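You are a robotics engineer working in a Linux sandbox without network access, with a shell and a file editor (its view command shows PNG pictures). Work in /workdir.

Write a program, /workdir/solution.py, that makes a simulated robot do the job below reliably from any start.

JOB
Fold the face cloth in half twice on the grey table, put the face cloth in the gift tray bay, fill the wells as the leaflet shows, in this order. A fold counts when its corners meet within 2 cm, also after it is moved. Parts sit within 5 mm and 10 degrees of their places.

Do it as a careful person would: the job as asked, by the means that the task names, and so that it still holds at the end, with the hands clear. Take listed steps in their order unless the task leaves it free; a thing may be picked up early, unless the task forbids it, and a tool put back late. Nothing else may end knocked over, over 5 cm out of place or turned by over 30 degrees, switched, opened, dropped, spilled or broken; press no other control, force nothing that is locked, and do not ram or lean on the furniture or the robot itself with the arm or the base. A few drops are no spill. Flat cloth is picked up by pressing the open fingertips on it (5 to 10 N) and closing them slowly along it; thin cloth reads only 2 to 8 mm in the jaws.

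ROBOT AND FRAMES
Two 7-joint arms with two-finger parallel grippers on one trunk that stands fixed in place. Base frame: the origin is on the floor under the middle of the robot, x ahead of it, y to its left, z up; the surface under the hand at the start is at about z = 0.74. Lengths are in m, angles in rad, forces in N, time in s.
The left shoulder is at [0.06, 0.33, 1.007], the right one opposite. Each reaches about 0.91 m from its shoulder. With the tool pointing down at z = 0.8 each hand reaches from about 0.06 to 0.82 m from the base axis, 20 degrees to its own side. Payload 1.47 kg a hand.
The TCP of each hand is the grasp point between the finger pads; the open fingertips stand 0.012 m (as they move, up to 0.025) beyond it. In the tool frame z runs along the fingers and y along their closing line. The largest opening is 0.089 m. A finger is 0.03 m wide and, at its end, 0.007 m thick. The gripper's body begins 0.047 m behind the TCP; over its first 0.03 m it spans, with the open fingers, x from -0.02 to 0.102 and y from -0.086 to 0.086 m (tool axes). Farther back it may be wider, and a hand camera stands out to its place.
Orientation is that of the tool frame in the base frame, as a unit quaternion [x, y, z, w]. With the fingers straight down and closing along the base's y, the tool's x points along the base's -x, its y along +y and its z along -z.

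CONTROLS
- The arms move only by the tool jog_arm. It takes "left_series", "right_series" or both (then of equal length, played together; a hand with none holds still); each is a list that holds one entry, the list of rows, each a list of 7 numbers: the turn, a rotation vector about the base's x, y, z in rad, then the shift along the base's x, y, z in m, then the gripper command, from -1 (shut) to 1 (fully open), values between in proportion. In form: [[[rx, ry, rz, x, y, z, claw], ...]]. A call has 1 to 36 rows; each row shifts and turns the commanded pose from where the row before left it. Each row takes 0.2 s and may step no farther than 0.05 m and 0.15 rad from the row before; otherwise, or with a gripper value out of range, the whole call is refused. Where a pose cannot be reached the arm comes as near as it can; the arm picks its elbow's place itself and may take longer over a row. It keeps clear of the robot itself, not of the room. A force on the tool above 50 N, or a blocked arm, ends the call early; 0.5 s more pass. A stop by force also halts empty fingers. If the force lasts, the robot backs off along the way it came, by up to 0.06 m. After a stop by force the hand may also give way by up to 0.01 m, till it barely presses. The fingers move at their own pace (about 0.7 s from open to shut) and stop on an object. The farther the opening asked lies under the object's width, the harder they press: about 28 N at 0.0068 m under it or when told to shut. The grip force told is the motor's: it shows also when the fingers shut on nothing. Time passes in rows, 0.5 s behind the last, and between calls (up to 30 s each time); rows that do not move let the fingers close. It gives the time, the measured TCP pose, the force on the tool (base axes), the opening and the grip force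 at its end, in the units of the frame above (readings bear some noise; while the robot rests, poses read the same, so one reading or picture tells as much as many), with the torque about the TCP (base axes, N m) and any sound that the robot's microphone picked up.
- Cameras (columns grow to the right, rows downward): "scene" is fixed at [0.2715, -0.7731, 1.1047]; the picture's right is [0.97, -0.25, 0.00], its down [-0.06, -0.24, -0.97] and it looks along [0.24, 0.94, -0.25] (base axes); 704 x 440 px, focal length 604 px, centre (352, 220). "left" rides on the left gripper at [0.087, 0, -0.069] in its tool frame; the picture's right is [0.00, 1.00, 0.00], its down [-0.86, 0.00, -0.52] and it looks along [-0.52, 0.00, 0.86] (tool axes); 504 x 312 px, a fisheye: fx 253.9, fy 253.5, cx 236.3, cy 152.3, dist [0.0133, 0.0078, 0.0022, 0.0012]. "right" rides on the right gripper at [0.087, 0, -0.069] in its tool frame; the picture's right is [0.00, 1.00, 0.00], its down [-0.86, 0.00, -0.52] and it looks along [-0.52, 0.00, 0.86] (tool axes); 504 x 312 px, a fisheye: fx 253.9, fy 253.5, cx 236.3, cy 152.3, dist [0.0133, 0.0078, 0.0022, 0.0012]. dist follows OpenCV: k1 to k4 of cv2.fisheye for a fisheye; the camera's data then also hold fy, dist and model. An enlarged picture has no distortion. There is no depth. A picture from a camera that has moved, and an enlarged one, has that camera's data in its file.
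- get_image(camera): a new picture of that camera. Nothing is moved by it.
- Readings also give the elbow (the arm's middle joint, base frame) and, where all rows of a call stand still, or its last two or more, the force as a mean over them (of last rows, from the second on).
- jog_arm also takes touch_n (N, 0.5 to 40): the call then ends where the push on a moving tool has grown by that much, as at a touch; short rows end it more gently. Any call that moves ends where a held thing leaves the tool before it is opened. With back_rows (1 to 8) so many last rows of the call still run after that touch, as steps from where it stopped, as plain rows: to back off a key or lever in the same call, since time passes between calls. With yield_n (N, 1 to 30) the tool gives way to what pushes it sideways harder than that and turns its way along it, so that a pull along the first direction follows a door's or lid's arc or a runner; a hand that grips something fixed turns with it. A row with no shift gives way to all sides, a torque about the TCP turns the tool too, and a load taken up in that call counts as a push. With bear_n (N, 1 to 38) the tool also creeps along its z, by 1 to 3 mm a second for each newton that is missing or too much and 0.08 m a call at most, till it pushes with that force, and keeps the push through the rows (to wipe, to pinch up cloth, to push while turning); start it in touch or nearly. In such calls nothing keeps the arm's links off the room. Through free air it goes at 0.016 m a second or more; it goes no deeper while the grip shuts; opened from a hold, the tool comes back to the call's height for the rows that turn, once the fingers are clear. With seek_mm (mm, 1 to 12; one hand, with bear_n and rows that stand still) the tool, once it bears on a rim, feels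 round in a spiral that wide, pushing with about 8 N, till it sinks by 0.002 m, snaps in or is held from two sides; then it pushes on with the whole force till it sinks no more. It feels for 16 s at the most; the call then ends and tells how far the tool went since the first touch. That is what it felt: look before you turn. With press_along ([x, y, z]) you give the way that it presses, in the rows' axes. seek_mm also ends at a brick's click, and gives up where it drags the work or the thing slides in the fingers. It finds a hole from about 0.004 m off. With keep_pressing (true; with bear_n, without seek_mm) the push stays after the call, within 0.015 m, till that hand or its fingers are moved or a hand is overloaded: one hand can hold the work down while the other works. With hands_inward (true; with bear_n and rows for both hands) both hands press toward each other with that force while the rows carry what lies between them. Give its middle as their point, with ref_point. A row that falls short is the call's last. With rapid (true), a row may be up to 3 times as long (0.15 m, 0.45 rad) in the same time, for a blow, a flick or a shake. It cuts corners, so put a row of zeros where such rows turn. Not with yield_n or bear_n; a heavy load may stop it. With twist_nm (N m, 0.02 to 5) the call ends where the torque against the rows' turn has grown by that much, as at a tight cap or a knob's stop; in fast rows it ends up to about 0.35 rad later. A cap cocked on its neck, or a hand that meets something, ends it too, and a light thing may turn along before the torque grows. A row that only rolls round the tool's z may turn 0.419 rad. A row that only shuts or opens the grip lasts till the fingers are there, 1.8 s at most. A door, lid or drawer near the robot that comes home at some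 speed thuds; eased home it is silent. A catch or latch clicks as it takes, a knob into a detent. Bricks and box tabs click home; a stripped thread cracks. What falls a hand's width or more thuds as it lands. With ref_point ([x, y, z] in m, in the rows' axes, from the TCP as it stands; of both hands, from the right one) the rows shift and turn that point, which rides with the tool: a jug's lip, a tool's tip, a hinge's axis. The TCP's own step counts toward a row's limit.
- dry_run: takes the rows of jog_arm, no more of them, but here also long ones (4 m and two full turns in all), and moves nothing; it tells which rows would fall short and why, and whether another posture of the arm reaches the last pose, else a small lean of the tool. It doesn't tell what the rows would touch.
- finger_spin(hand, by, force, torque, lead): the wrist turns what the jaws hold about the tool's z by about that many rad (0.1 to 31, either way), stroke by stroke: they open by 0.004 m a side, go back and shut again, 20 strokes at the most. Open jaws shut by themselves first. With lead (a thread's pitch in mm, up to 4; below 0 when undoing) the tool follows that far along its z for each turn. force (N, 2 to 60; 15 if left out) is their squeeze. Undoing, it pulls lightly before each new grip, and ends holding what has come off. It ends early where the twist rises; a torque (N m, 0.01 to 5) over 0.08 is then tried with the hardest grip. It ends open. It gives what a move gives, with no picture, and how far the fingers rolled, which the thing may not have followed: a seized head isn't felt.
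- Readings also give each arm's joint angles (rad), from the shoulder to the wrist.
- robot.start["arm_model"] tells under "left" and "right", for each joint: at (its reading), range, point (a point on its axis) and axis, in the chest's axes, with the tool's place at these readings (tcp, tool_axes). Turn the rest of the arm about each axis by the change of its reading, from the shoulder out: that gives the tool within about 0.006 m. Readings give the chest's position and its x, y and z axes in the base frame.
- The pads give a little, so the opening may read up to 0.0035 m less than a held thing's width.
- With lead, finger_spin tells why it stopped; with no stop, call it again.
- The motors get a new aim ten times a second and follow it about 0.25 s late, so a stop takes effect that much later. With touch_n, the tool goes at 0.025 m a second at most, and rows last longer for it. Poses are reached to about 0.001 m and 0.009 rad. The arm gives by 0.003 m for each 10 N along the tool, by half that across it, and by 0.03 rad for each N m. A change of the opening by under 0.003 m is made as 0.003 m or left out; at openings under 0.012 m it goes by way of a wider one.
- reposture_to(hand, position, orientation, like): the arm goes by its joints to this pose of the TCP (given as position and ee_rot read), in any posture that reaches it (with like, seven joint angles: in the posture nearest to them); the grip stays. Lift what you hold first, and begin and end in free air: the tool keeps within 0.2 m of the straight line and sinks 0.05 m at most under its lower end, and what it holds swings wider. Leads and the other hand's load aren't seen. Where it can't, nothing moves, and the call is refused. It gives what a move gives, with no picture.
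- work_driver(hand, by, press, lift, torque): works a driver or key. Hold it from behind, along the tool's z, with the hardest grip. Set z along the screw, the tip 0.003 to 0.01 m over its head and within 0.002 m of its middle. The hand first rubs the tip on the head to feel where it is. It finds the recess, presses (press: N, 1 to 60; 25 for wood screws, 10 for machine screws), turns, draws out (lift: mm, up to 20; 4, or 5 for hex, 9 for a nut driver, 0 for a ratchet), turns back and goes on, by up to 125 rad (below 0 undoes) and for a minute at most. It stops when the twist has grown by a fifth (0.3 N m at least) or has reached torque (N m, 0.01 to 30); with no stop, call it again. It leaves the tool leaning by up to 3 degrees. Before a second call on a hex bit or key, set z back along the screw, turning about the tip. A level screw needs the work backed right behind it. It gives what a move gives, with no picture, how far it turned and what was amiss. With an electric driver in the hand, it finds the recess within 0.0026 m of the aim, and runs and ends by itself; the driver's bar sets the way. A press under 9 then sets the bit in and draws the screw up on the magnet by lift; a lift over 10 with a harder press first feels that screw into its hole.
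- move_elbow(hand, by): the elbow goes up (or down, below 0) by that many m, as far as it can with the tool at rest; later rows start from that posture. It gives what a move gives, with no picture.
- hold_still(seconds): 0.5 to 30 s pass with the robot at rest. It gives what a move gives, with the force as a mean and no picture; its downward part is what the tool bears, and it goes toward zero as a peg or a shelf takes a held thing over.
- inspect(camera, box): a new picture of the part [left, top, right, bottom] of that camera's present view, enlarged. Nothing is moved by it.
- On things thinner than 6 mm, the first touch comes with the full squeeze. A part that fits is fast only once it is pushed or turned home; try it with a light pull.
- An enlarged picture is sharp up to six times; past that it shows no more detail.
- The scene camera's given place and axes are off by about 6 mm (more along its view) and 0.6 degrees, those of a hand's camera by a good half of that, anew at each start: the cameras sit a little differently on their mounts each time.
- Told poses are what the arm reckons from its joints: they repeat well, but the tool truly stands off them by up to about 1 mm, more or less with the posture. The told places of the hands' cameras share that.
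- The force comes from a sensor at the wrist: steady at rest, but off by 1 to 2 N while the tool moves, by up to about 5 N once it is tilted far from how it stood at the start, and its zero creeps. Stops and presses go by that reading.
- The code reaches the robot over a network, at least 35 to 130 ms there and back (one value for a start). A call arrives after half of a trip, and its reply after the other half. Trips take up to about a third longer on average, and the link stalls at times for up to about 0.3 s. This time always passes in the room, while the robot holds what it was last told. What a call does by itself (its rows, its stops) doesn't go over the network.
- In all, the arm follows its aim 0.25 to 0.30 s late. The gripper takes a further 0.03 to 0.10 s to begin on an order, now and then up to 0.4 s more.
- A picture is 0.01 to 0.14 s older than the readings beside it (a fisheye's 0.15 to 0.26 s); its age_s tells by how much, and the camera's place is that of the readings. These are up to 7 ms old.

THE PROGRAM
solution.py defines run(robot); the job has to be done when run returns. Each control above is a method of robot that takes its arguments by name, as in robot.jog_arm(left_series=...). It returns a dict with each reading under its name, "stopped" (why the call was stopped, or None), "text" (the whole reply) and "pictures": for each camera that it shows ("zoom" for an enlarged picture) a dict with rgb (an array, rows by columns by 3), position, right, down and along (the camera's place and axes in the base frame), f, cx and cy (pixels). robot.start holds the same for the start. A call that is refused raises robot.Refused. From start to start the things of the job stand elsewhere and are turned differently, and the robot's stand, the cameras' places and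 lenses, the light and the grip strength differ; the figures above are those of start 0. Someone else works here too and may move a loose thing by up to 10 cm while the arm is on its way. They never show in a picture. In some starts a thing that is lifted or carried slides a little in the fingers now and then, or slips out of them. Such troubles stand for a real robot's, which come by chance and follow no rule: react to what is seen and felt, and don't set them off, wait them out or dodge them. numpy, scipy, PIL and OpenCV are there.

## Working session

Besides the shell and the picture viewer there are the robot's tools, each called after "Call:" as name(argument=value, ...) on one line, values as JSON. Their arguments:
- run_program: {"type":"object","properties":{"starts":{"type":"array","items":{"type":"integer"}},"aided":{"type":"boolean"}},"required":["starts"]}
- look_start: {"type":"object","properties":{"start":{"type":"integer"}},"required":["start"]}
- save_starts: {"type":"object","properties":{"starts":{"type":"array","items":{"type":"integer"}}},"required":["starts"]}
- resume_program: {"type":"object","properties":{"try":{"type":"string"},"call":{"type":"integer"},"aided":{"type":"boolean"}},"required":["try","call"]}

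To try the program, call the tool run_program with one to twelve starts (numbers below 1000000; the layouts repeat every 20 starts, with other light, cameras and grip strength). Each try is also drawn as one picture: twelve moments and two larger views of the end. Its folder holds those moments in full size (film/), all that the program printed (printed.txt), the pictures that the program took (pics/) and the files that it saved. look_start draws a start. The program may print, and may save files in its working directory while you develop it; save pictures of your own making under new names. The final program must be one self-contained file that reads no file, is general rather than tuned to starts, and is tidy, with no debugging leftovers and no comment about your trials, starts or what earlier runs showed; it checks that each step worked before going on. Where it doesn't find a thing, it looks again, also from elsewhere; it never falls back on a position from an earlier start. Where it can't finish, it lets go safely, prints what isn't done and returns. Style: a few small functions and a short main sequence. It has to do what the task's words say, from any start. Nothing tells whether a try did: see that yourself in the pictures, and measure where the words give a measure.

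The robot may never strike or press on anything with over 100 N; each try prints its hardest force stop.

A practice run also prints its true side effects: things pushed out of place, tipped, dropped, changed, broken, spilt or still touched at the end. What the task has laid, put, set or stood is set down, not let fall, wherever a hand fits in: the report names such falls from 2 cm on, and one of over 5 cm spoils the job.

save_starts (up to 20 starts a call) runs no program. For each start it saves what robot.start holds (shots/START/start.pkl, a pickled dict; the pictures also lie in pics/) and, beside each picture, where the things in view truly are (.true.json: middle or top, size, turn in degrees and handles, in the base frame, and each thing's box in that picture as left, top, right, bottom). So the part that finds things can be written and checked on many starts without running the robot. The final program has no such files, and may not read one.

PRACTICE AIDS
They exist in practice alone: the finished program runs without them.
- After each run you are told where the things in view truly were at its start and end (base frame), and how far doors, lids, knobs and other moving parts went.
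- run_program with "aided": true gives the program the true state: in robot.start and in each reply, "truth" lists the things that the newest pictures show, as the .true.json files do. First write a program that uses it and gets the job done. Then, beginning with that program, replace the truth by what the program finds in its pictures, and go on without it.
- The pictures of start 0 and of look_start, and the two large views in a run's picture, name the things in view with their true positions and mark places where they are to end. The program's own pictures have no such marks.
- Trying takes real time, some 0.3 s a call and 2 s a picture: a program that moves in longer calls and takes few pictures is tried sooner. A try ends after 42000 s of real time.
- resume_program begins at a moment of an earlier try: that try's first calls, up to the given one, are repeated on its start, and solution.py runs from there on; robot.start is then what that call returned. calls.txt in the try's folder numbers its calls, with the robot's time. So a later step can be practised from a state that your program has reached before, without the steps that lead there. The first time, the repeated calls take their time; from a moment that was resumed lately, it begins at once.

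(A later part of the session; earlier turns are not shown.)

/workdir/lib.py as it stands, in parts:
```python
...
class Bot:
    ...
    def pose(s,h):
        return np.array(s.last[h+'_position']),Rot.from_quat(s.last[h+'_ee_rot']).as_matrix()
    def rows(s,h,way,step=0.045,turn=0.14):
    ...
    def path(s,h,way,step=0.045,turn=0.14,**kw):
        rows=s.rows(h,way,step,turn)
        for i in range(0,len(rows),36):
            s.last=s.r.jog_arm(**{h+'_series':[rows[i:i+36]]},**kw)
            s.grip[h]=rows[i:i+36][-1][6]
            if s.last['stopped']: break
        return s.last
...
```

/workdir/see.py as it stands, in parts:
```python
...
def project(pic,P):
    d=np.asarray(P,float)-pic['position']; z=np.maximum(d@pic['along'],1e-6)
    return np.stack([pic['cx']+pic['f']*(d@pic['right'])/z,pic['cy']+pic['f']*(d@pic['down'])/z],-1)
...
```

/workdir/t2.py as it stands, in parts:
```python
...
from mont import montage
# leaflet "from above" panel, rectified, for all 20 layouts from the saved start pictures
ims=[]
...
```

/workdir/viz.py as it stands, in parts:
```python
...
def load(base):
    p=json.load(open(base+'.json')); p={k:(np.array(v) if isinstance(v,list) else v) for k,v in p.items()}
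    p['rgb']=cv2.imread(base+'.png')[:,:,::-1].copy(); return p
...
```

View /workdir/v/a.png

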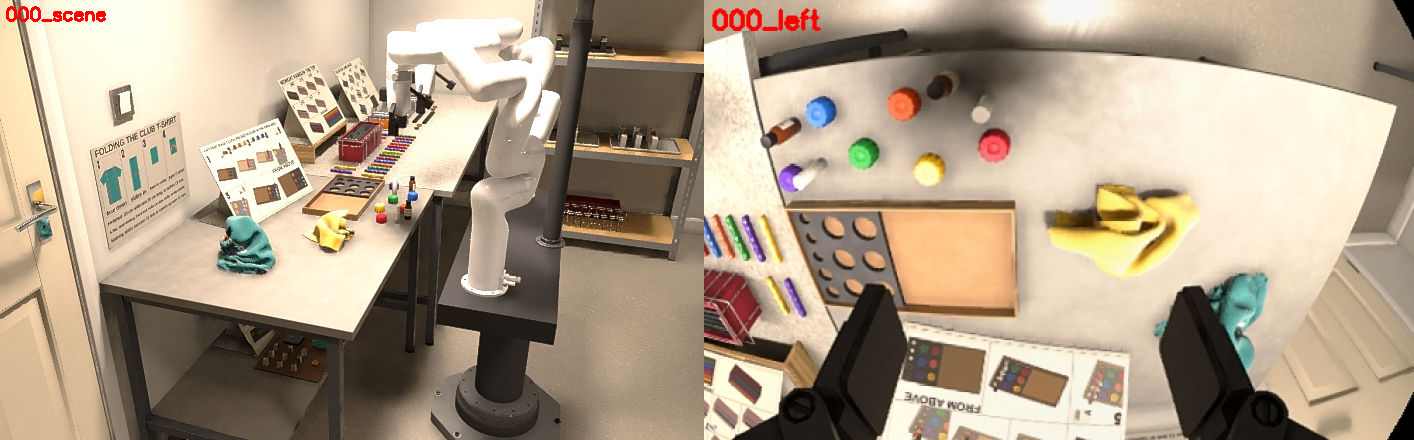

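```bash
cd /workdir
mkdir -p src; cat > src/a_head.py <<'E'
"""Folds the face cloth twice, lays it in the gift tray's bay and fills the wells.

Lengths are in m and angles in degrees, in the base frame. Everything is found with the hand cameras.
"""
from collections import namedtuple

import cv2
import numpy as np
from scipy.ndimage import gaussian_filter1d
from scipy.optimize import least_squares
from scipy.spatial.transform import Rotation

MM = 0.001
TABLE = 0.74
UP = np.array([0.0, 0.0, 1.0])
OPEN = 0.0888
SHOULDER = {"left": np.array([0.06, 0.33, 1.007]), "right": np.array([0.06, -0.33, 1.007])}

# width and height of a part, radius of the circle that its top shows, and how far down the fingers take it
Shape = namedtuple("Shape", "width height top grip")
SOAP = Shape(0.038, 0.025, 0.0178, 0.0105)
VIAL = Shape(0.025, 0.068, 0.0085, 0.036)
BALM = Shape(0.018, 0.064, 0.009, 0.026)
SOAP_HUES = {"red": -5, "orange": 16, "yellow": 50, "green": 130, "blue": 221, "purple": 257}

# The tray's frame lies amid the six large wells, with y toward the bay. The wells are in the leaflet's order.
Well = namedtuple("Well", "kind shape at")
WELLS = [
    Well("red", SOAP, (-0.060, 0.0275)), Well("orange", SOAP, (0.0, 0.0275)), Well("yellow", SOAP, (0.060, 0.0275)),
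    Well("green", SOAP, (-0.060, -0.0275)), Well("blue", SOAP, (0.0, -0.0275)), Well("purple", SOAP, (0.060, -0.0275)),
    Well("vial", VIAL, (0.074, -0.0767)), Well("vial", VIAL, (0.034, -0.0767)),
    Well("balm", BALM, (-0.004, -0.0767)), Well("balm", BALM, (-0.040, -0.0767)), Well("balm", BALM, (-0.076, -0.0767)),
]
SHAPES = {well.kind: well.shape for well in WELLS}
TRAY_MIDDLE, TRAY_HALF = (0.0, 0.0715), (0.1, 0.175)
BAY_MIDDLE, BAY_HALF = (0.0, 0.149), (0.096, 0.093)
FLOOR, FOAM, WALL = TABLE + 0.004, TABLE + 0.016, TABLE + 0.024


class Trouble(Exception):
    """A step cannot be done."""


# ---------------------------------------------------------------- geometry

def unit(v):
    return v / np.linalg.norm(v)


def dist(a, b):
    return np.linalg.norm(np.subtract(a, b), axis=-1)


def heading(v):
    return np.degrees(np.arctan2(v[1], v[0]))


def toward(angle):
    return np.stack([np.cos(np.radians(angle)), np.sin(np.radians(angle))], -1)


def wrap(angle):
    return (angle + 180) % 360 - 180


def at_height(xy, z):
    xy = np.asarray(xy, float)
    return np.concatenate([xy, np.full(xy.shape[:-1] + (1,), z)], -1)


def on_tray(tray, local):
    """Base-frame place of points given in the frame of a tray (x, y, angle)."""
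    local = np.asarray(local, float)
    return tray[:2] + local[..., :1] * toward(tray[2]) + local[..., 1:] * toward(tray[2] + 90)


def off_tray(tray, xy):
    """How far points lie outside the tray; below 0 inside it."""
    d = xy - on_tray(tray, TRAY_MIDDLE)
    return np.maximum(abs(d @ toward(tray[2])) - TRAY_HALF[0], abs(d @ toward(tray[2] + 90)) - TRAY_HALF[1])


def tool(facing, lean=0.0):
    """Fingers down, the camera on the side that `facing` points to, the fingers leaning that way by `lean`."""
    return Rotation.from_euler("ZY", [facing, -lean], degrees=True).as_matrix() @ np.diag([1.0, -1.0, -1.0])


def tip_length(opening):
    """How far the fingertips stand beyond the TCP: they swing on links as the jaws move."""
    return np.sqrt(0.055 ** 2 - (opening / 2 - 0.0089) ** 2) - 0.030


def tips_at(xy, z, turn, opening=0.01):
    """The TCP that puts the middle of the fingertips over xy and their lowest edge at height z."""
    return at_height(xy, z + 0.015 * abs(turn[2, 0])) - turn[:, 2] * tip_length(opening)


def in_reach(hand, tcp, turn):
    wrist = tcp - 0.247 * turn[:, 2] - SHOULDER[hand]
    along = wrist @ turn[:, 2]
    return np.hypot(along, np.linalg.norm(wrist - along * turn[:, 2]) - 0.076) < 0.617


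def least_lean(hand, xy, z, facing):
    """The least lean with which the fingertips reach a place, or 90."""
    for lean in range(75):
        turn = tool(facing, lean)
        if in_reach(hand, tips_at(xy, z, turn), turn):
            return lean
    return 90


def outward(hand, xy):
    return heading(xy - SHOULDER[hand][:2])


E
cat > src/b_arms.py <<'E'
# ---------------------------------------------------------------- arms and cameras

# A point of a hand's way; what is None stays as it is.
Via = namedtuple("Via", "tcp turn opening", defaults=(None, None, None))
REST = {"left": Via((0.36, 0.46, 1.05), tool(10, 10)), "right": Via((0.33, -0.40, 1.05), tool(-10, 10))}
LENS_TURN = {"left": 1, "right": -1}


class Arms:
    def __init__(self, robot):
        self.robot, self.now = robot, robot.start
        self.asked = {hand: min(self.width(hand), OPEN) for hand in SHOULDER}
        self.mount = {hand: np.zeros(6) for hand in SHOULDER}
        self.lens = {}
        for hand in SHOULDER:
            picture, (tcp, turn) = robot.start["pictures"][hand], self.pose(hand)
            self.lens[hand] = dict(picture, position=(np.array(picture["position"]) - tcp) @ turn,
                                   axes=turn.T @ camera_axes(picture))

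    def pose(self, hand):
        return np.array(self.now[hand + "_position"]), Rotation.from_quat(self.now[hand + "_ee_rot"]).as_matrix()

    def width(self, hand):
        return self.now[hand + "_width"]

    def move(self, ways, step=0.045, swing=0.14, **options):
        """Takes each hand along its list of Vias, together. Tells whether the call was stopped."""
        state = {hand: Via(*self.pose(hand), self.asked[hand]) for hand in ways}
        rows = {hand: [] for hand in ways}
        for vias in zip(*ways.values()):
            legs = {}
            for hand, via in zip(ways, vias):
                old = state[hand]
                new = state[hand] = Via(*(o if n is None else n for o, n in zip(old, via)))
                legs[hand] = np.r_[Rotation.from_matrix(new.turn @ old.turn.T).as_rotvec(), np.subtract(new.tcp, old.tcp)]
            count = 1 + int(max(max(dist(leg[:3], 0) / swing, dist(leg[3:], 0) / step) for leg in legs.values()))
            for hand, leg in legs.items():
                rows[hand] += [[*leg / count, state[hand].opening / OPEN * 2 - 1]] * count
        for first in range(0, len(rows[hand]), 36):
            series = {hand + "_series": [np.array(rows[hand][first:first + 36]).tolist()] for hand in ways}
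            self.now = self.robot.jog_arm(**series, **options)
            if self.now["stopped"]:
                break
        self.asked.update({hand: state[hand].opening for hand in ways})
        return bool(self.now["stopped"])

    def travel(self, **ways):
        """A brisk move of empty hands through free air. The wrist turns the way that keeps it off its stop."""
        legs = {hand: [self.halfway(hand, via), via, Via()] for hand, via in ways.items()}
        if self.move(legs, step=0.08, swing=0.3, rapid=True):
            raise Trouble("a hand was stopped on its way: " + self.now["stopped"])

    def halfway(self, hand, via):
        tcp, turn = self.pose(hand)
        goal = Via(*(o if n is None else n for o, n in zip((tcp, turn, None), via)))
        side = LENS_TURN[hand] * 60
        facings = [wrap(heading(-t[:2, 1]) - 90 + side) - side for t in (turn, goal.turn)]
        lean = np.mean([np.degrees(np.arcsin(t[2, 0])) for t in (turn, goal.turn)])
        return Via((tcp + goal.tcp) / 2, tool(np.mean(facings), lean), via.opening)

    def view(self, hand, point, facing, distance, lean=22, slant=0):
        """The Via from which the camera sees a point, `slant` degrees off straight down toward `facing`."""
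        turn = tool(facing, lean)
        camera = point - distance * tool(facing, slant)[:, 2]
        return Via(camera - turn @ self.lens[hand]["position"], turn)

    def picture(self, hand, point, radius):
        """An undistorted picture of what lies within about `radius` of a point."""
        (tcp, turn), lens = self.pose(hand), self.lens[hand]
        ray = ((point - tcp) @ turn - lens["position"]) @ lens["axes"]
        middle = np.array([lens["cx"], lens["cy"]]) + lens["f"] * np.arccos(unit(ray)[2]) * unit(ray[:2])
        half = lens["f"] * np.arctan(radius / dist(ray, 0))
        box = np.clip(np.r_[middle - half, middle + half], 0, lens["rgb"].shape[1::-1] * 2)
        picture = self.robot.inspect(camera=hand, box=[int(v) for v in box])["pictures"]["zoom"]
        picture = dict(picture, hand=hand, axes=camera_axes(picture), rgb=without_cast(picture["rgb"]),
                       body=turn @ lens["axes"])
        return remounted(picture, self.mount[hand])

    def look(self, hand, point, facing, distance, radius, lean=22, slant=0):
        self.travel(**{hand: self.view(hand, point, facing, distance, lean, slant)})
        return self.picture(hand, point, radius)


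E
cat > src/c_see.py <<'E'
# ---------------------------------------------------------------- pictures

def camera_axes(picture):
    return np.array([picture["right"], picture["down"], picture["along"]], float).T


def without_cast(rgb):
    rgb = cv2.GaussianBlur(rgb.astype(np.float32), (0, 0), 1.0)
    most, least = rgb.max(2), rgb.min(2)
    grey = rgb[(most - least < 0.25 * most) & (most > 50) & (most < 245)]
    return rgb / np.median(grey / grey.mean(1, keepdims=True), axis=0) if len(grey) > 500 else rgb


def remounted(picture, error):
    """The picture with its camera shifted and turned on the mount by `error`."""
    body = picture["body"]
    return dict(picture, position=picture["position"] + body @ error[:3],
                axes=Rotation.from_rotvec(body @ error[3:]).as_matrix() @ picture["axes"])


def pixels(picture, points):
    seen = (points - picture["position"]) @ picture["axes"]
    return picture["f"] * seen[..., :2] / np.maximum(seen[..., 2:], 1e-4) + [picture["cx"], picture["cy"]]


def places(picture, uv, z):
    rays = at_height((uv - [picture["cx"], picture["cy"]]) / picture["f"], 1.0) @ picture["axes"].T
    return (picture["position"] + rays * (z - picture["position"][2]) / rays[..., 2:])[..., :2]


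def colours(picture, xy, z):
    """The colours seen at a sheet of points at height z; nan outside the picture."""
    uv = pixels(picture, at_height(xy, z)).astype(np.float32)
    return cv2.remap(picture["rgb"], uv[..., 0], uv[..., 1], cv2.INTER_LINEAR, borderValue=(np.nan,) * 3)


def grid(middle, half):
    low, high = np.subtract(middle, half), np.add(middle, half)
    return np.stack(np.meshgrid(*(np.arange(a, b, MM) for a, b in zip(low, high)), indexing="ij"), -1)


def roundness(pictures, xy, z, radius):
    """For each point of a grid, how well (up to 1) the pictures show a level circle round it at height z."""
    total, count = 0, 0
    for picture in pictures:
        dx, dy = np.gradient(colours(picture, xy, z), axis=(0, 1))
        edge = ((dx + 1j * dy) ** 2).sum(2)
        count, edge = count + np.isfinite(edge), np.nan_to_num(edge)
        total = total + edge / (abs(edge) + 60)
    edge = total / np.maximum(count, min(2, len(pictures)))
    span = np.arange(-int(radius / MM) - 4, int(radius / MM) + 5)
    offset = span[:, None] + 1j * span
    ring = np.exp(-0.5 * ((abs(offset) - radius / MM) / 1.1) ** 2)
    ring = ring / ring.sum() * np.exp(2j * np.angle(offset))
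    return cv2.filter2D(edge.real, -1, ring.real) + cv2.filter2D(edge.imag, -1, ring.imag)


def peaks(score, xy, least):
    top = (score >= cv2.dilate(score, np.ones((25, 25)))) & (score > least)
    return xy[top][np.argsort(-score[top])]


def circle(picture, middle, z, radius):
    """The exact middle of a level circle near `middle`, from where the colour round it ends; or None."""
    rays = toward(np.arange(0, 360, 6.0))
    radii = np.arange(radius + 4 * MM, radius - 4 * MM, -0.2 * MM)
    terms = np.c_[rays, np.ones(len(rays))]
    for _ in range(3):
        seen = np.log(colours(picture, middle + rays[:, None] * radii[:, None], z) + 10)
        if np.isnan(seen).any():
            return None
        change = dist(seen, seen[:, :5].mean(1, keepdims=True))
        edge = radii[(change > np.minimum(0.5 * change.max(1, keepdims=True), 0.3)).argmax(1)]
        kept = np.ones(len(rays), bool)
        for _ in range(4):
            fit = np.linalg.lstsq(terms[kept], edge[kept], rcond=None)[0]
            miss = abs(terms @ fit - edge)
            kept = miss < max(0.5 * MM, 2 * np.median(miss))
        middle = middle + fit[:2]
    return middle if np.median(miss) < 0.2 * MM + 0.03 * radius and abs(fit[2] - radius) < 2 * MM else None


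E
cat > src/d_scene.py <<'E'
# ---------------------------------------------------------------- tray, table and parts

Part = namedtuple("Part", "kind at")


def well_circle(well, filled):
    """Height and radius of the circle that a well shows: its rim, or the top of its part."""
    return (FLOOR + well.shape.height, well.shape.top) if filled else (FOAM, well.shape.width / 2 + 0.7 * MM)


def find_tray(picture, near, within, filled=()):
    """The tray's (x, y, angle) from the pattern of its wells, or None."""
    xy = grid(near, within + 0.12)
    circles = [well_circle(well, well in filled) for well in WELLS]
    scores = {c: cv2.dilate(roundness([picture], xy, *c), np.ones((3, 3))) for c in set(circles)}
    local = np.array([well.at for well in WELLS])
    angles = np.arange(0, 360, 1.5)
    best, tray = 0.35, None
    for anchor in (1, 4):
        offsets = local - local[anchor]
        turned = offsets[:, :1, None] * toward(angles) + offsets[:, 1:, None] * toward(angles + 90)
        for start in peaks(scores[circles[anchor]], xy, 0.3)[:15]:
            cells = np.clip(np.rint((start + turned - xy[0, 0]) / MM).astype(int), 0, np.array(xy.shape[:2]) - 1)
            fit = np.mean([scores[c][cell[:, 0], cell[:, 1]] for c, cell in zip(circles, cells)], 0)
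            if fit.max() > best:
                best, tray = fit.max(), np.r_[on_tray(np.r_[start, angles[fit.argmax()]], -local[anchor]), angles[fit.argmax()]]
    return tray


def search_tray(arms, filled=()):
    for spot in ((0.62, -0.1), (0.55, 0.1), (0.55, -0.35), (0.7, -0.2), (0.4, -0.1)):
        picture = arms.look("right", at_height(spot, FOAM), 0, 0.42, 0.28, lean=30, slant=10)
        tray = find_tray(picture, spot, 0.22, filled)
        if tray is not None:
            return tray
    raise Trouble("the gift tray was not found")


def calibrate(arms, pictures, tray):
    """Finds how each camera really sits on its mount, from the wells' rims seen from several sides."""
    sightings = []
    for picture in pictures:
        seen = find_tray(picture, tray[:2], 0.02)
        for well in WELLS if seen is not None else []:
            middle = circle(picture, on_tray(seen, well.at), *well_circle(well, False))
            if middle is not None:
                sightings.append((picture, well.at, pixels(picture, at_height(middle, FOAM))))

    def misfit(x):
        error = {"left": x[:6], "right": x[6:12]}
        misses = [pixels(remounted(p, error[p["hand"]]), at_height(on_tray(x[12:15], at), FOAM + x[15])) - uv
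                  for p, at, uv in sightings]
        return np.r_[np.ravel(misses) / 0.5, x[:12] / np.tile([0.003] * 3 + [0.005] * 3, 2), x[15] / (0.5 * MM)]

    x = least_squares(misfit, np.r_[np.zeros(12), tray, 0], loss="soft_l1", x_scale="jac").x
    arms.mount = {"left": x[:6], "right": x[6:12]}
    return x[12:15], [remounted(picture, arms.mount[picture["hand"]]) for picture in pictures]


def front_edge(pictures, tray):
    """The x of the table's front edge: the one straight border before the tray that all pictures agree on."""
    far = on_tray(tray, TRAY_MIDDLE)[0] - TRAY_HALF[0] - 0.05
    xy = grid((far - 0.15, tray[1] + 0.1), (0.15, 0.2))
    steps = [abs(np.gradient(np.log(colours(p, xy, TABLE).mean(2) + 10), axis=0)) for p in pictures]
    strength = np.ma.median(np.ma.median(np.ma.masked_invalid(steps), axis=2), axis=0).filled(0)
    return xy[gaussian_filter1d(strength, 1.5).argmax(), 0, 0]


def body_colours(pictures, xy, heights, radius):
    """Hue, saturation and brightness of what the pictures show inside an upright cylinder."""
    ring = (xy + radius * toward(np.arange(0, 360, 20.0)))[None]
    seen = np.concatenate([colours(p, ring, z)[0] for p in pictures for z in heights])
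    seen = seen[np.isfinite(seen[:, 0])]
    return cv2.cvtColor(np.r_[seen, [[0, 0, 0]]][None].astype(np.float32), cv2.COLOR_RGB2HSV)[0].T


def kind_at(pictures, xy, tall):
    """Which part a round top at xy belongs to, or None."""
    if not tall:
        hue, saturation, _ = body_colours(pictures, xy, [TABLE + 0.018], 0.016)
        shares = {kind: np.mean((abs(wrap(hue - h)) < 12) & (saturation > 0.3)) for kind, h in SOAP_HUES.items()}
        return max(shares, key=shares.get) if max(shares.values()) > 0.4 else None
    hue, saturation, value = body_colours(pictures, xy, TABLE + np.array([0.045, 0.052]), 0.0095)
    if np.mean((value < 70) | (saturation > 0.45) & (abs(wrap(hue - 15)) < 15) & (value < 170)) > 0.45:
        return "vial"
    _, saturation, value = body_colours(pictures, xy, [TABLE + BALM.height], 0.005)
    return "balm" if np.mean((saturation < 0.2) & (value > 120)) > 0.8 else None


def find_parts(pictures, xy, least=0.42):
    """The upright parts within a grid, the clearest first."""
    tall = np.maximum(*(roundness(pictures, xy, TABLE + shape.height, shape.top) for shape in (VIAL, BALM)))
    parts = []
    for is_tall, score in enumerate((roundness(pictures, xy, TABLE + SOAP.height, SOAP.top), tall)):
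        for at in peaks(score, xy, least):
            kind = kind_at(pictures, at, is_tall)
            if kind and all(dist(at, p.at) > (SHAPES[kind].width + SHAPES[p.kind].width) / 2 - 3 * MM for p in parts):
                parts.append(Part(kind, at))
    return parts


class Scene:
    """What is known of the table: the tray, the front edge, the loose parts and the wells filled so far."""

    def __init__(self, arms):
        self.arms, self.filled = arms, []
        arms.travel(left=REST["left"]._replace(opening=OPEN), right=Via(arms.pose("right")[0] + 0.03 * UP, None, OPEN))
        self.tray = search_tray(arms)
        pictures = self.overview()
        wells = at_height(self.tray[:2], FOAM)
        pictures += [arms.look("right", wells, 0, 0.22, 0.13), arms.look("right", wells, 90, 0.3, 0.13, 15, -10)]
        arms.travel(right=REST["right"])
        between = at_height(self.tray[:2] + [-0.08, 0.1], FOAM)
        pictures += [arms.look("left", between, facing, 0.42, 0.28, 35, 15) for facing in (-90, -10)]
        arms.travel(left=REST["left"])
        self.tray, pictures = calibrate(arms, pictures, self.tray)
        self.edge = front_edge(pictures, self.tray)
        self.note_parts(pictures)

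    def overview(self):
        """Three pictures of the table before the tray, from different sides."""
        views = (((-0.17, 0.20), 0, 22, 5), ((-0.17, 0.08), 170, 8, -20), ((-0.16, 0.02), 80, 22, 5))
        return [self.arms.look("right", at_height(self.tray[:2] + shift, TABLE), facing, 0.4, 0.28, lean, slant)
                for shift, facing, lean, slant in views]

    def note_parts(self, pictures):
        wanted = [well.kind for well in WELLS if well not in self.filled]
        self.parts = []
        for part in find_parts(pictures, grid((self.edge + 0.17, self.tray[1] + 0.17), (0.2, 0.34))):
            if part.kind in wanted and part.at[0] > self.edge - 0.005 and off_tray(self.tray, part.at) > 0:
                wanted.remove(part.kind)
                self.parts.append(part)


E
cat > src/e_parts.py <<'E'
# ---------------------------------------------------------------- moving the parts

def finger_room(scene, part, turn, opening):
    """The least gap between the fingers, set round a part, and the other parts or the tray's wall."""
    shape = SHAPES[part.kind]
    tips = at_height(part.at, TABLE + shape.height - shape.grip + 0.015 * turn[2, 0])
    points = np.array([tips + turn @ [x, side * (opening / 2 + out * (0.007 + 0.45 * up)), -up]
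                       for x in (-0.015, 0, 0.015) for side in (-1, 1) for out in (0, 1) for up in np.arange(0, 0.07, 0.01)])
    gaps = [np.maximum(off_tray(scene.tray, points[:, :2]), points[:, 2] - WALL)]
    gaps += [np.maximum(dist(points[:, :2], p.at) - SHAPES[p.kind].width / 2, points[:, 2] - TABLE - SHAPES[p.kind].height)
             for p in scene.parts if p is not part]
    return np.min(gaps)


def best_facing(scene, part, lean, opening):
    def merit(facing):
        turn = tool(facing, lean)
        reached = in_reach("right", tips_at(part.at, TABLE + SHAPES[part.kind].height, turn), turn)
        return reached + min(finger_room(scene, part, turn, opening), 0.012) - 3e-5 * abs(facing)
    return max(range(-70, 121, 10), key=merit)


def sight_part(scene, part, facing, lean):
    """Where a part stands exactly, seen from straight above; None if it is not there."""
    shape = SHAPES[part.kind]
    top = TABLE + shape.height
    picture = scene.arms.look("right", at_height(part.at, top), facing, 0.2, 0.06, lean)
    for seen in find_parts([picture], grid(part.at, 0.045), 0.3):
        if seen.kind == part.kind and dist(seen.at, part.at) < 0.012:
            exact = circle(picture, seen.at, top - 0.012 * (shape is VIAL), shape.width / 2 - 0.7 * MM * (shape is SOAP))
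            return seen.at if exact is None else exact
    return None


def holds(arms, shape):
    return 0.6 * shape.width < arms.width("right") < shape.width + 0.004


def pick(scene, part, lean):
    """Takes a part with the right hand. Gives the place of its foot in the tool frame, or None."""
    arms, shape = scene.arms, SHAPES[part.kind]
    opening = shape.width + 0.014
    facing = best_facing(scene, part, lean, opening)
    turn = tool(facing, lean)
    arms.asked["right"] = opening
    at = sight_part(scene, part, facing, lean)
    if at is None:
        return None
    grasp = tips_at(at, TABLE + shape.height - shape.grip, turn, shape.width) + at_height(toward(facing), 0) * 0.006 * turn[2, 0]
    above = Via(at_height(grasp[:2], TABLE + 0.115), turn)
    arms.move({"right": [above, Via(grasp + (shape.grip + 0.006) * UP), Via()]})
    if not arms.move({"right": [Via(grasp, turn)]}, touch_n=4):
        arms.move({"right": [Via(grasp, turn, 0.0), Via()]})
        if holds(arms, shape):
            tcp, turn = arms.pose("right")
            return (at_height(at, TABLE) - tcp) @ turn * [1, 0, 1]
    arms.move({"right": [Via(opening=opening), above]})
    return None


def foot_at(foot, xy, z, turn):
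    return Via(at_height(xy, z) - turn @ foot, turn)


def foot_place(arms, foot):
    tcp, turn = arms.pose("right")
    return tcp + turn @ foot


def carry(scene, shape, foot, goal):
    """Lifts the held part over what stands in its way and brings the hand to a Via. Tells whether it is still held."""
    arms = scene.arms
    start, end = foot_place(arms, foot), goal.tcp + goal.turn @ foot
    line = np.linspace(start[:2], end[:2], 30)
    tall = [p.at for p in scene.parts if SHAPES[p.kind] is not SOAP]
    tall += [on_tray(scene.tray, well.at) for well in scene.filled if well.shape is not SOAP]
    z = TABLE + (0.082 if any(dist(line, at).min() < 0.075 for at in tall) else 0.045)
    way = [foot_at(foot, start[:2], z, arms.pose("right")[1]), foot_at(foot, end[:2], max(z, end[2]), goal.turn), goal, Via()]
    return not arms.move({"right": way}, step=0.035) and holds(arms, shape)


def let_go(arms, shape):
    tcp, _ = arms.pose("right")
    arms.move({"right": [Via(opening=shape.width + 0.007), Via(), Via(at_height(tcp[:2], TABLE + 0.12))]})


def set_down(scene, kind, foot, xy):
    """Stands the held part on the table."""
    arms, shape = scene.arms, SHAPES[kind]
    turn = arms.pose("right")[1]
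    if carry(scene, shape, foot, foot_at(foot, xy, TABLE + 0.012, turn)):
        arms.move({"right": [foot_at(foot, xy, TABLE - 0.004, turn)]}, touch_n=3)
        scene.parts.append(Part(kind, xy))
    let_go(arms, shape)


def free_spot(scene, below_y):
    """The place on the table before the tray that is farthest from all else."""
    xy = grid((scene.edge + 0.1, scene.tray[1] + 0.08), (0.07, 0.15))[::4, ::4].reshape(-1, 2)
    room = [dist(xy, p.at) - SHAPES[p.kind].width / 2 for p in scene.parts]
    room += [off_tray(scene.tray, xy) + 0.01, (below_y - xy[:, 1]) + 0.04]
    return xy[np.min(room, 0).argmax()]


def sight_well(scene, well, picture):
    """Where a well lies exactly, after bringing the tray's place up to date; None if it is not in the picture."""
    tray = find_tray(picture, scene.tray[:2], 0.02, scene.filled)
    if tray is None:
        return None
    scene.tray = tray
    return circle(picture, on_tray(tray, well.at), *well_circle(well, False))


def insert(arms, foot, xy, turn):
    """Lowers the held part into a well, feeling for it if it meets the rim. Tells whether it is in."""
    over = foot_at(foot, xy, FOAM + 0.004, turn)
    arms.move({"right": [Via(at_height(over.tcp[:2], arms.pose("right")[0][2])), over, Via()]}, step=0.03)
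    for _ in range(2):
        miss = at_height(xy, FOAM + 0.004) - foot_place(arms, foot)
        if dist(miss[:2], 0) > 0.3 * MM:
            arms.move({"right": [Via(arms.pose("right")[0] + miss)]})
    arms.move({"right": [Via(arms.pose("right")[0] - (FOAM + 0.006 - FLOOR) * UP)]}, touch_n=3)
    if foot_place(arms, foot)[2] > FLOOR + 0.004:
        arms.move({"right": [Via()] * 3}, bear_n=8, seek_mm=5, press_along=[0, 0, -1])
    return foot_place(arms, foot)[2] < FLOOR + 0.004


def fill(scene, well):
    """One attempt to bring a part into its well. Tells whether it is in."""
    arms, xy = scene.arms, on_tray(scene.tray, well.at)
    part = next((p for p in scene.parts if p.kind == well.kind), None)
    if part is None:
        return False
    facing = wrap(scene.tray[2] + 90) % 180 - 90
    lean = max(least_lean("right", xy, FLOOR + well.shape.height, facing),
               least_lean("right", part.at, TABLE + well.shape.height, outward("right", part.at)))
    foot = pick(scene, part, lean)
    if foot is None:
        return False
    scene.parts = [p for p in scene.parts if p is not part]
    view = arms.view("right", at_height(xy, FOAM), facing, 0.155 + well.shape.height * 1.2, lean)
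    if not carry(scene, well.shape, foot, view):
        let_go(arms, well.shape)
        return False
    xy = sight_well(scene, well, arms.picture("right", at_height(xy, FOAM), 0.14))
    if xy is not None and insert(arms, foot, xy, view.turn):
        let_go(arms, well.shape)
        return True
    set_down(scene, well.kind, foot, free_spot(scene, np.inf))
    return False


def fill_wells(scene):
    for well in WELLS:
        for _ in range(4):
            if fill(scene, well):
                scene.filled.append(well)
                break
            scene.arms.asked["right"] = OPEN
            scene.tray = search_tray(scene.arms, scene.filled)
            scene.note_parts(scene.overview())
        else:
            print("not done: the well of a", well.kind)


E
cat > src/z_main.py <<'E'
def run(robot):
    arms = Arms(robot)
    scene = Scene(arms)
    fill_wells(scene)
E
cat > build.sh <<'E'
cd /workdir; cat src/*.py > prog.py; python3 -c "import prog"
E
cat > dev.py <<'E'
"""logging wrappers for development"""
import os,time,pickle,functools,numpy as np
np.set_printoptions(suppress=True,linewidth=200,precision=4)
def log(*a):
    with open('log.txt','a') as f: print(*a,file=f)
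def start_no(): return int(os.getcwd().split('start')[-1].split('_')[0])
class Spy:
    def __init__(s,r): s._r=r; s.start=r.start; s.Refused=r.Refused; s.t=0; s.n=0; s.truth=r.start.get('truth'); s.known={}; s.shots=[]
    def true(s,name): return [t for t in s.truth or [] if name in t['name']]
    def __getattr__(s,n):
        def f(**k):
            t=time.time(); r=getattr(s._r,n)(**k); s.t=r.get('time',s.t); s.n+=1
            if 'truth' in r and r['pictures']: s.truth=r['truth']
            keep=[l for l in r['text'].split('\n') if not any(x in l for x in('chest','elbow','joint','torque','ee_rot')) or 'reach' in l or 'stop' in l]
            with open('texts.txt','a') as g: print(s.n,n,'real %.1f'%(time.time()-t),{a:(len(b[0]) if 'series' in a else b) for a,b in k.items()},' | '.join(keep),file=g)
            for l in r['text'].split('\n'):
                if 'out of reach' in l: log('   !!',s.n,l[:170])
            return r
        return f
def fmt(x):
    if isinstance(x,np.ndarray): return str(np.round(x,4)) if x.size<13 else 'arr'
    if isinstance(x,(tuple,list)): return '('+','.join(fmt(y) for y in x[:12])+')'
    if isinstance(x,float): return '%.4f'%x
    if isinstance(x,dict): return 'dict'
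    return str(x) if isinstance(x,(str,int,bool,np.bool_,type(None))) else '.'
def trace(P,spy,names,args=True):
    for n in names.split():
        def w(f,n=n):
            @functools.wraps(f)
            def g(*a,**k):
                r=f(*a,**k); log('%d t=%.1f'%(spy.n,spy.t),n,fmt([x for x in a if fmt(x) not in('.','dict')]) if args else '','->',fmt(r)); return r
            return g
        setattr(P,n,w(getattr(P,n)))
def keep_pictures(P,spy):
    f=P.Arms.picture
    def g(self,hand,point,radius):
        p=f(self,hand,point,radius); q=dict(p,rgb=np.clip(p['rgb'],0,400).astype(np.float16),point=np.array(point))
        pickle.dump((q,spy.truth,{k:v for k,v in self.now.items() if k not in('pictures','truth','text')}),open('pic_%03d.pkl'%spy.n,'wb')); return p
    P.Arms.picture=g
E
cat > solution.py <<'E'
import sys; sys.path.insert(0,'/workdir')
import prog as P, dev
from dev import *
def run(robot):
    spy=Spy(robot); keep_pictures(P,spy); trace(P,spy,'search_tray front_edge best_facing sight_part pick sight_well insert set_down')
    arms=P.Arms(spy); scene=P.Scene(arms)
    log('tray',scene.tray,'mount',arms.mount,'parts',[(p.kind,fmt(p.at)) for p in scene.parts])
    P.fill_wells(scene)
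    arms.look('right',P.at_height(scene.tray[:2],0.76),0,0.3,0.15)
    for t in spy.truth or []:
        if any(k in t['name'] for k in('guest','vial','balm','tray')) and 'centre' in t: log(t['name'],t['centre'],t['tilt'])
E
sh build.sh; python3 - <<'E'
import sys; sys.path.insert(0,'/workdir')
import prog as P, lib, numpy as np, pickle
print(np.round(P.tool(180)-lib.tool(0),3).max(), np.abs(P.tool(45,25)-lib.tool(-135,-25)).max(), P.tip_length(0.04),lib.tip(0.04))
class R: pass
r=R(); r.start=pickle.load(open('shots/3/start.pkl','rb'))
a=P.Arms(r); print(a.lens['right']['position'],a.lens['right']['axes'].round(2),a.lens['right']['f'])
for h in('left','right'): print(np.round(a.halfway(h,P.Via((0.4,0,1),P.tool(0,22))).turn[:,0],2))
L=[pickle.load(open(f'shots/{s}/start.pkl','rb')) for s in range(20)]
print([ (np.round(P.Arms(type('r',(),{'start':s})).lens['right']['position'],3).tolist(),round(s['pictures']['right']['f'])) for s in L[:6]])
print(np.min([s['left_position']+s['right_position'] for s in L],0),np.max([s['left_position']+s['right_position'] for s in L],0))
E
```

```text
0.0 2.220446049250313e-16 0.02386826524030638 0.023828265240306377
[ 0.0864 -0.0001 -0.0695] [[ 0.   -0.86 -0.52]
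 [ 1.    0.    0.  ]
 [-0.   -0.52  0.86]] 253.9
[-0.   -0.98  0.19]
[0.   0.98 0.19]
[([0.086, -0.0, -0.069], 254), ([0.087, 0.0, -0.069], 254), ([0.087, 0.0, -0.069], 254), ([0.086, -0.0, -0.07], 254), ([0.087, 0.0, -0.069], 254), ([0.086, -0.0, -0.069], 254)]
[ 0.3657  0.0643  0.9907  0.3636 -0.2985  0.9928] [ 0.5579  0.39    1.0911  0.4796 -0.0852  1.0913]
```

```bash
cd /workdir && ls && cat build.sh && cat solution.py && cat dev.py
```

```text
__pycache__
build.sh
calib013.pkl
dev.py
lib.py
mont.py
pics
prog.py
runs
see.py
shots
snaps.py
solution.py
src
start0
t1.py
t2.py
t3.py
t4.py
t5.py
t6.py
t7.py
tops.py
tsee.py
v
views.py
viz.py
cd /workdir; cat src/*.py > prog.py; python3 -c "import prog"
import sys; sys.path.insert(0,'/workdir')
import prog as P, dev
from dev import *
def run(robot):
    spy=Spy(robot); keep_pictures(P,spy); trace(P,spy,'search_tray front_edge best_facing sight_part pick sight_well insert set_down')
    arms=P.Arms(spy); scene=P.Scene(arms)
    log('tray',scene.tray,'mount',arms.mount,'parts',[(p.kind,fmt(p.at)) for p in scene.parts])
    P.fill_wells(scene)
    arms.look('right',P.at_height(scene.tray[:2],0.76),0,0.3,0.15)
    for t in spy.truth or []:
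        if any(k in t['name'] for k in('guest','vial','balm','tray')) and 'centre' in t: log(t['name'],t['centre'],t['tilt'])
"""logging wrappers for development"""
import os,time,pickle,functools,numpy as np
np.set_printoptions(suppress=True,linewidth=200,precision=4)
def log(*a):
    with open('log.txt','a') as f: print(*a,file=f)
def start_no(): return int(os.getcwd().split('start')[-1].split('_')[0])
class Spy:
    def __init__(s,r): s._r=r; s.start=r.start; s.Refused=r.Refused; s.t=0; s.n=0; s.truth=r.start.get('truth'); s.known={}; s.shots=[]
    def true(s,name): return [t for t in s.truth or [] if name in t['name']]
    def __getattr__(s,n):
        def f(**k):
            t=time.time(); r=getattr(s._r,n)(**k); s.t=r.get('time',s.t); s.n+=1
            if 'truth' in r and r['pictures']: s.truth=r['truth']
            keep=[l for l in r['text'].split('\n') if not any(x in l for x in('chest','elbow','joint','torque','ee_rot')) or 'reach' in l or 'stop' in l]
            with open('texts.txt','a') as g: print(s.n,n,'real %.1f'%(time.time()-t),{a:(len(b[0]) if 'series' in a else b) for a,b in k.items()},' | '.join(keep),file=g)
            for l in r['text'].split('\n'):
                if 'out of reach' in l: log('   !!',s.n,l[:170])
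            return r
        return f
def fmt(x):
    if isinstance(x,np.ndarray): return str(np.round(x,4)) if x.size<13 else 'arr'
    if isinstance(x,(tuple,list)): return '('+','.join(fmt(y) for y in x[:12])+')'
    if isinstance(x,float): return '%.4f'%x
    if isinstance(x,dict): return 'dict'
    return str(x) if isinstance(x,(str,int,bool,np.bool_,type(None))) else '.'
def trace(P,spy,names,args=True):
    for n in names.split():
        def w(f,n=n):
            @functools.wraps(f)
            def g(*a,**k):
                r=f(*a,**k); log('%d t=%.1f'%(spy.n,spy.t),n,fmt([x for x in a if fmt(x) not in('.','dict')]) if args else '','->',fmt(r)); return r
            return g
        setattr(P,n,w(getattr(P,n)))
def keep_pictures(P,spy):
    f=P.Arms.picture
    def g(self,hand,point,radius):
        p=f(self,hand,point,radius); q=dict(p,rgb=np.clip(p['rgb'],0,400).astype(np.float16),point=np.array(point))
        pickle.dump((q,spy.truth,{k:v for k,v in self.now.items() if k not in('pictures','truth','text')}),open('pic_%03d.pkl'%spy.n,'wb')); return p
    P.Arms.picture=g
```

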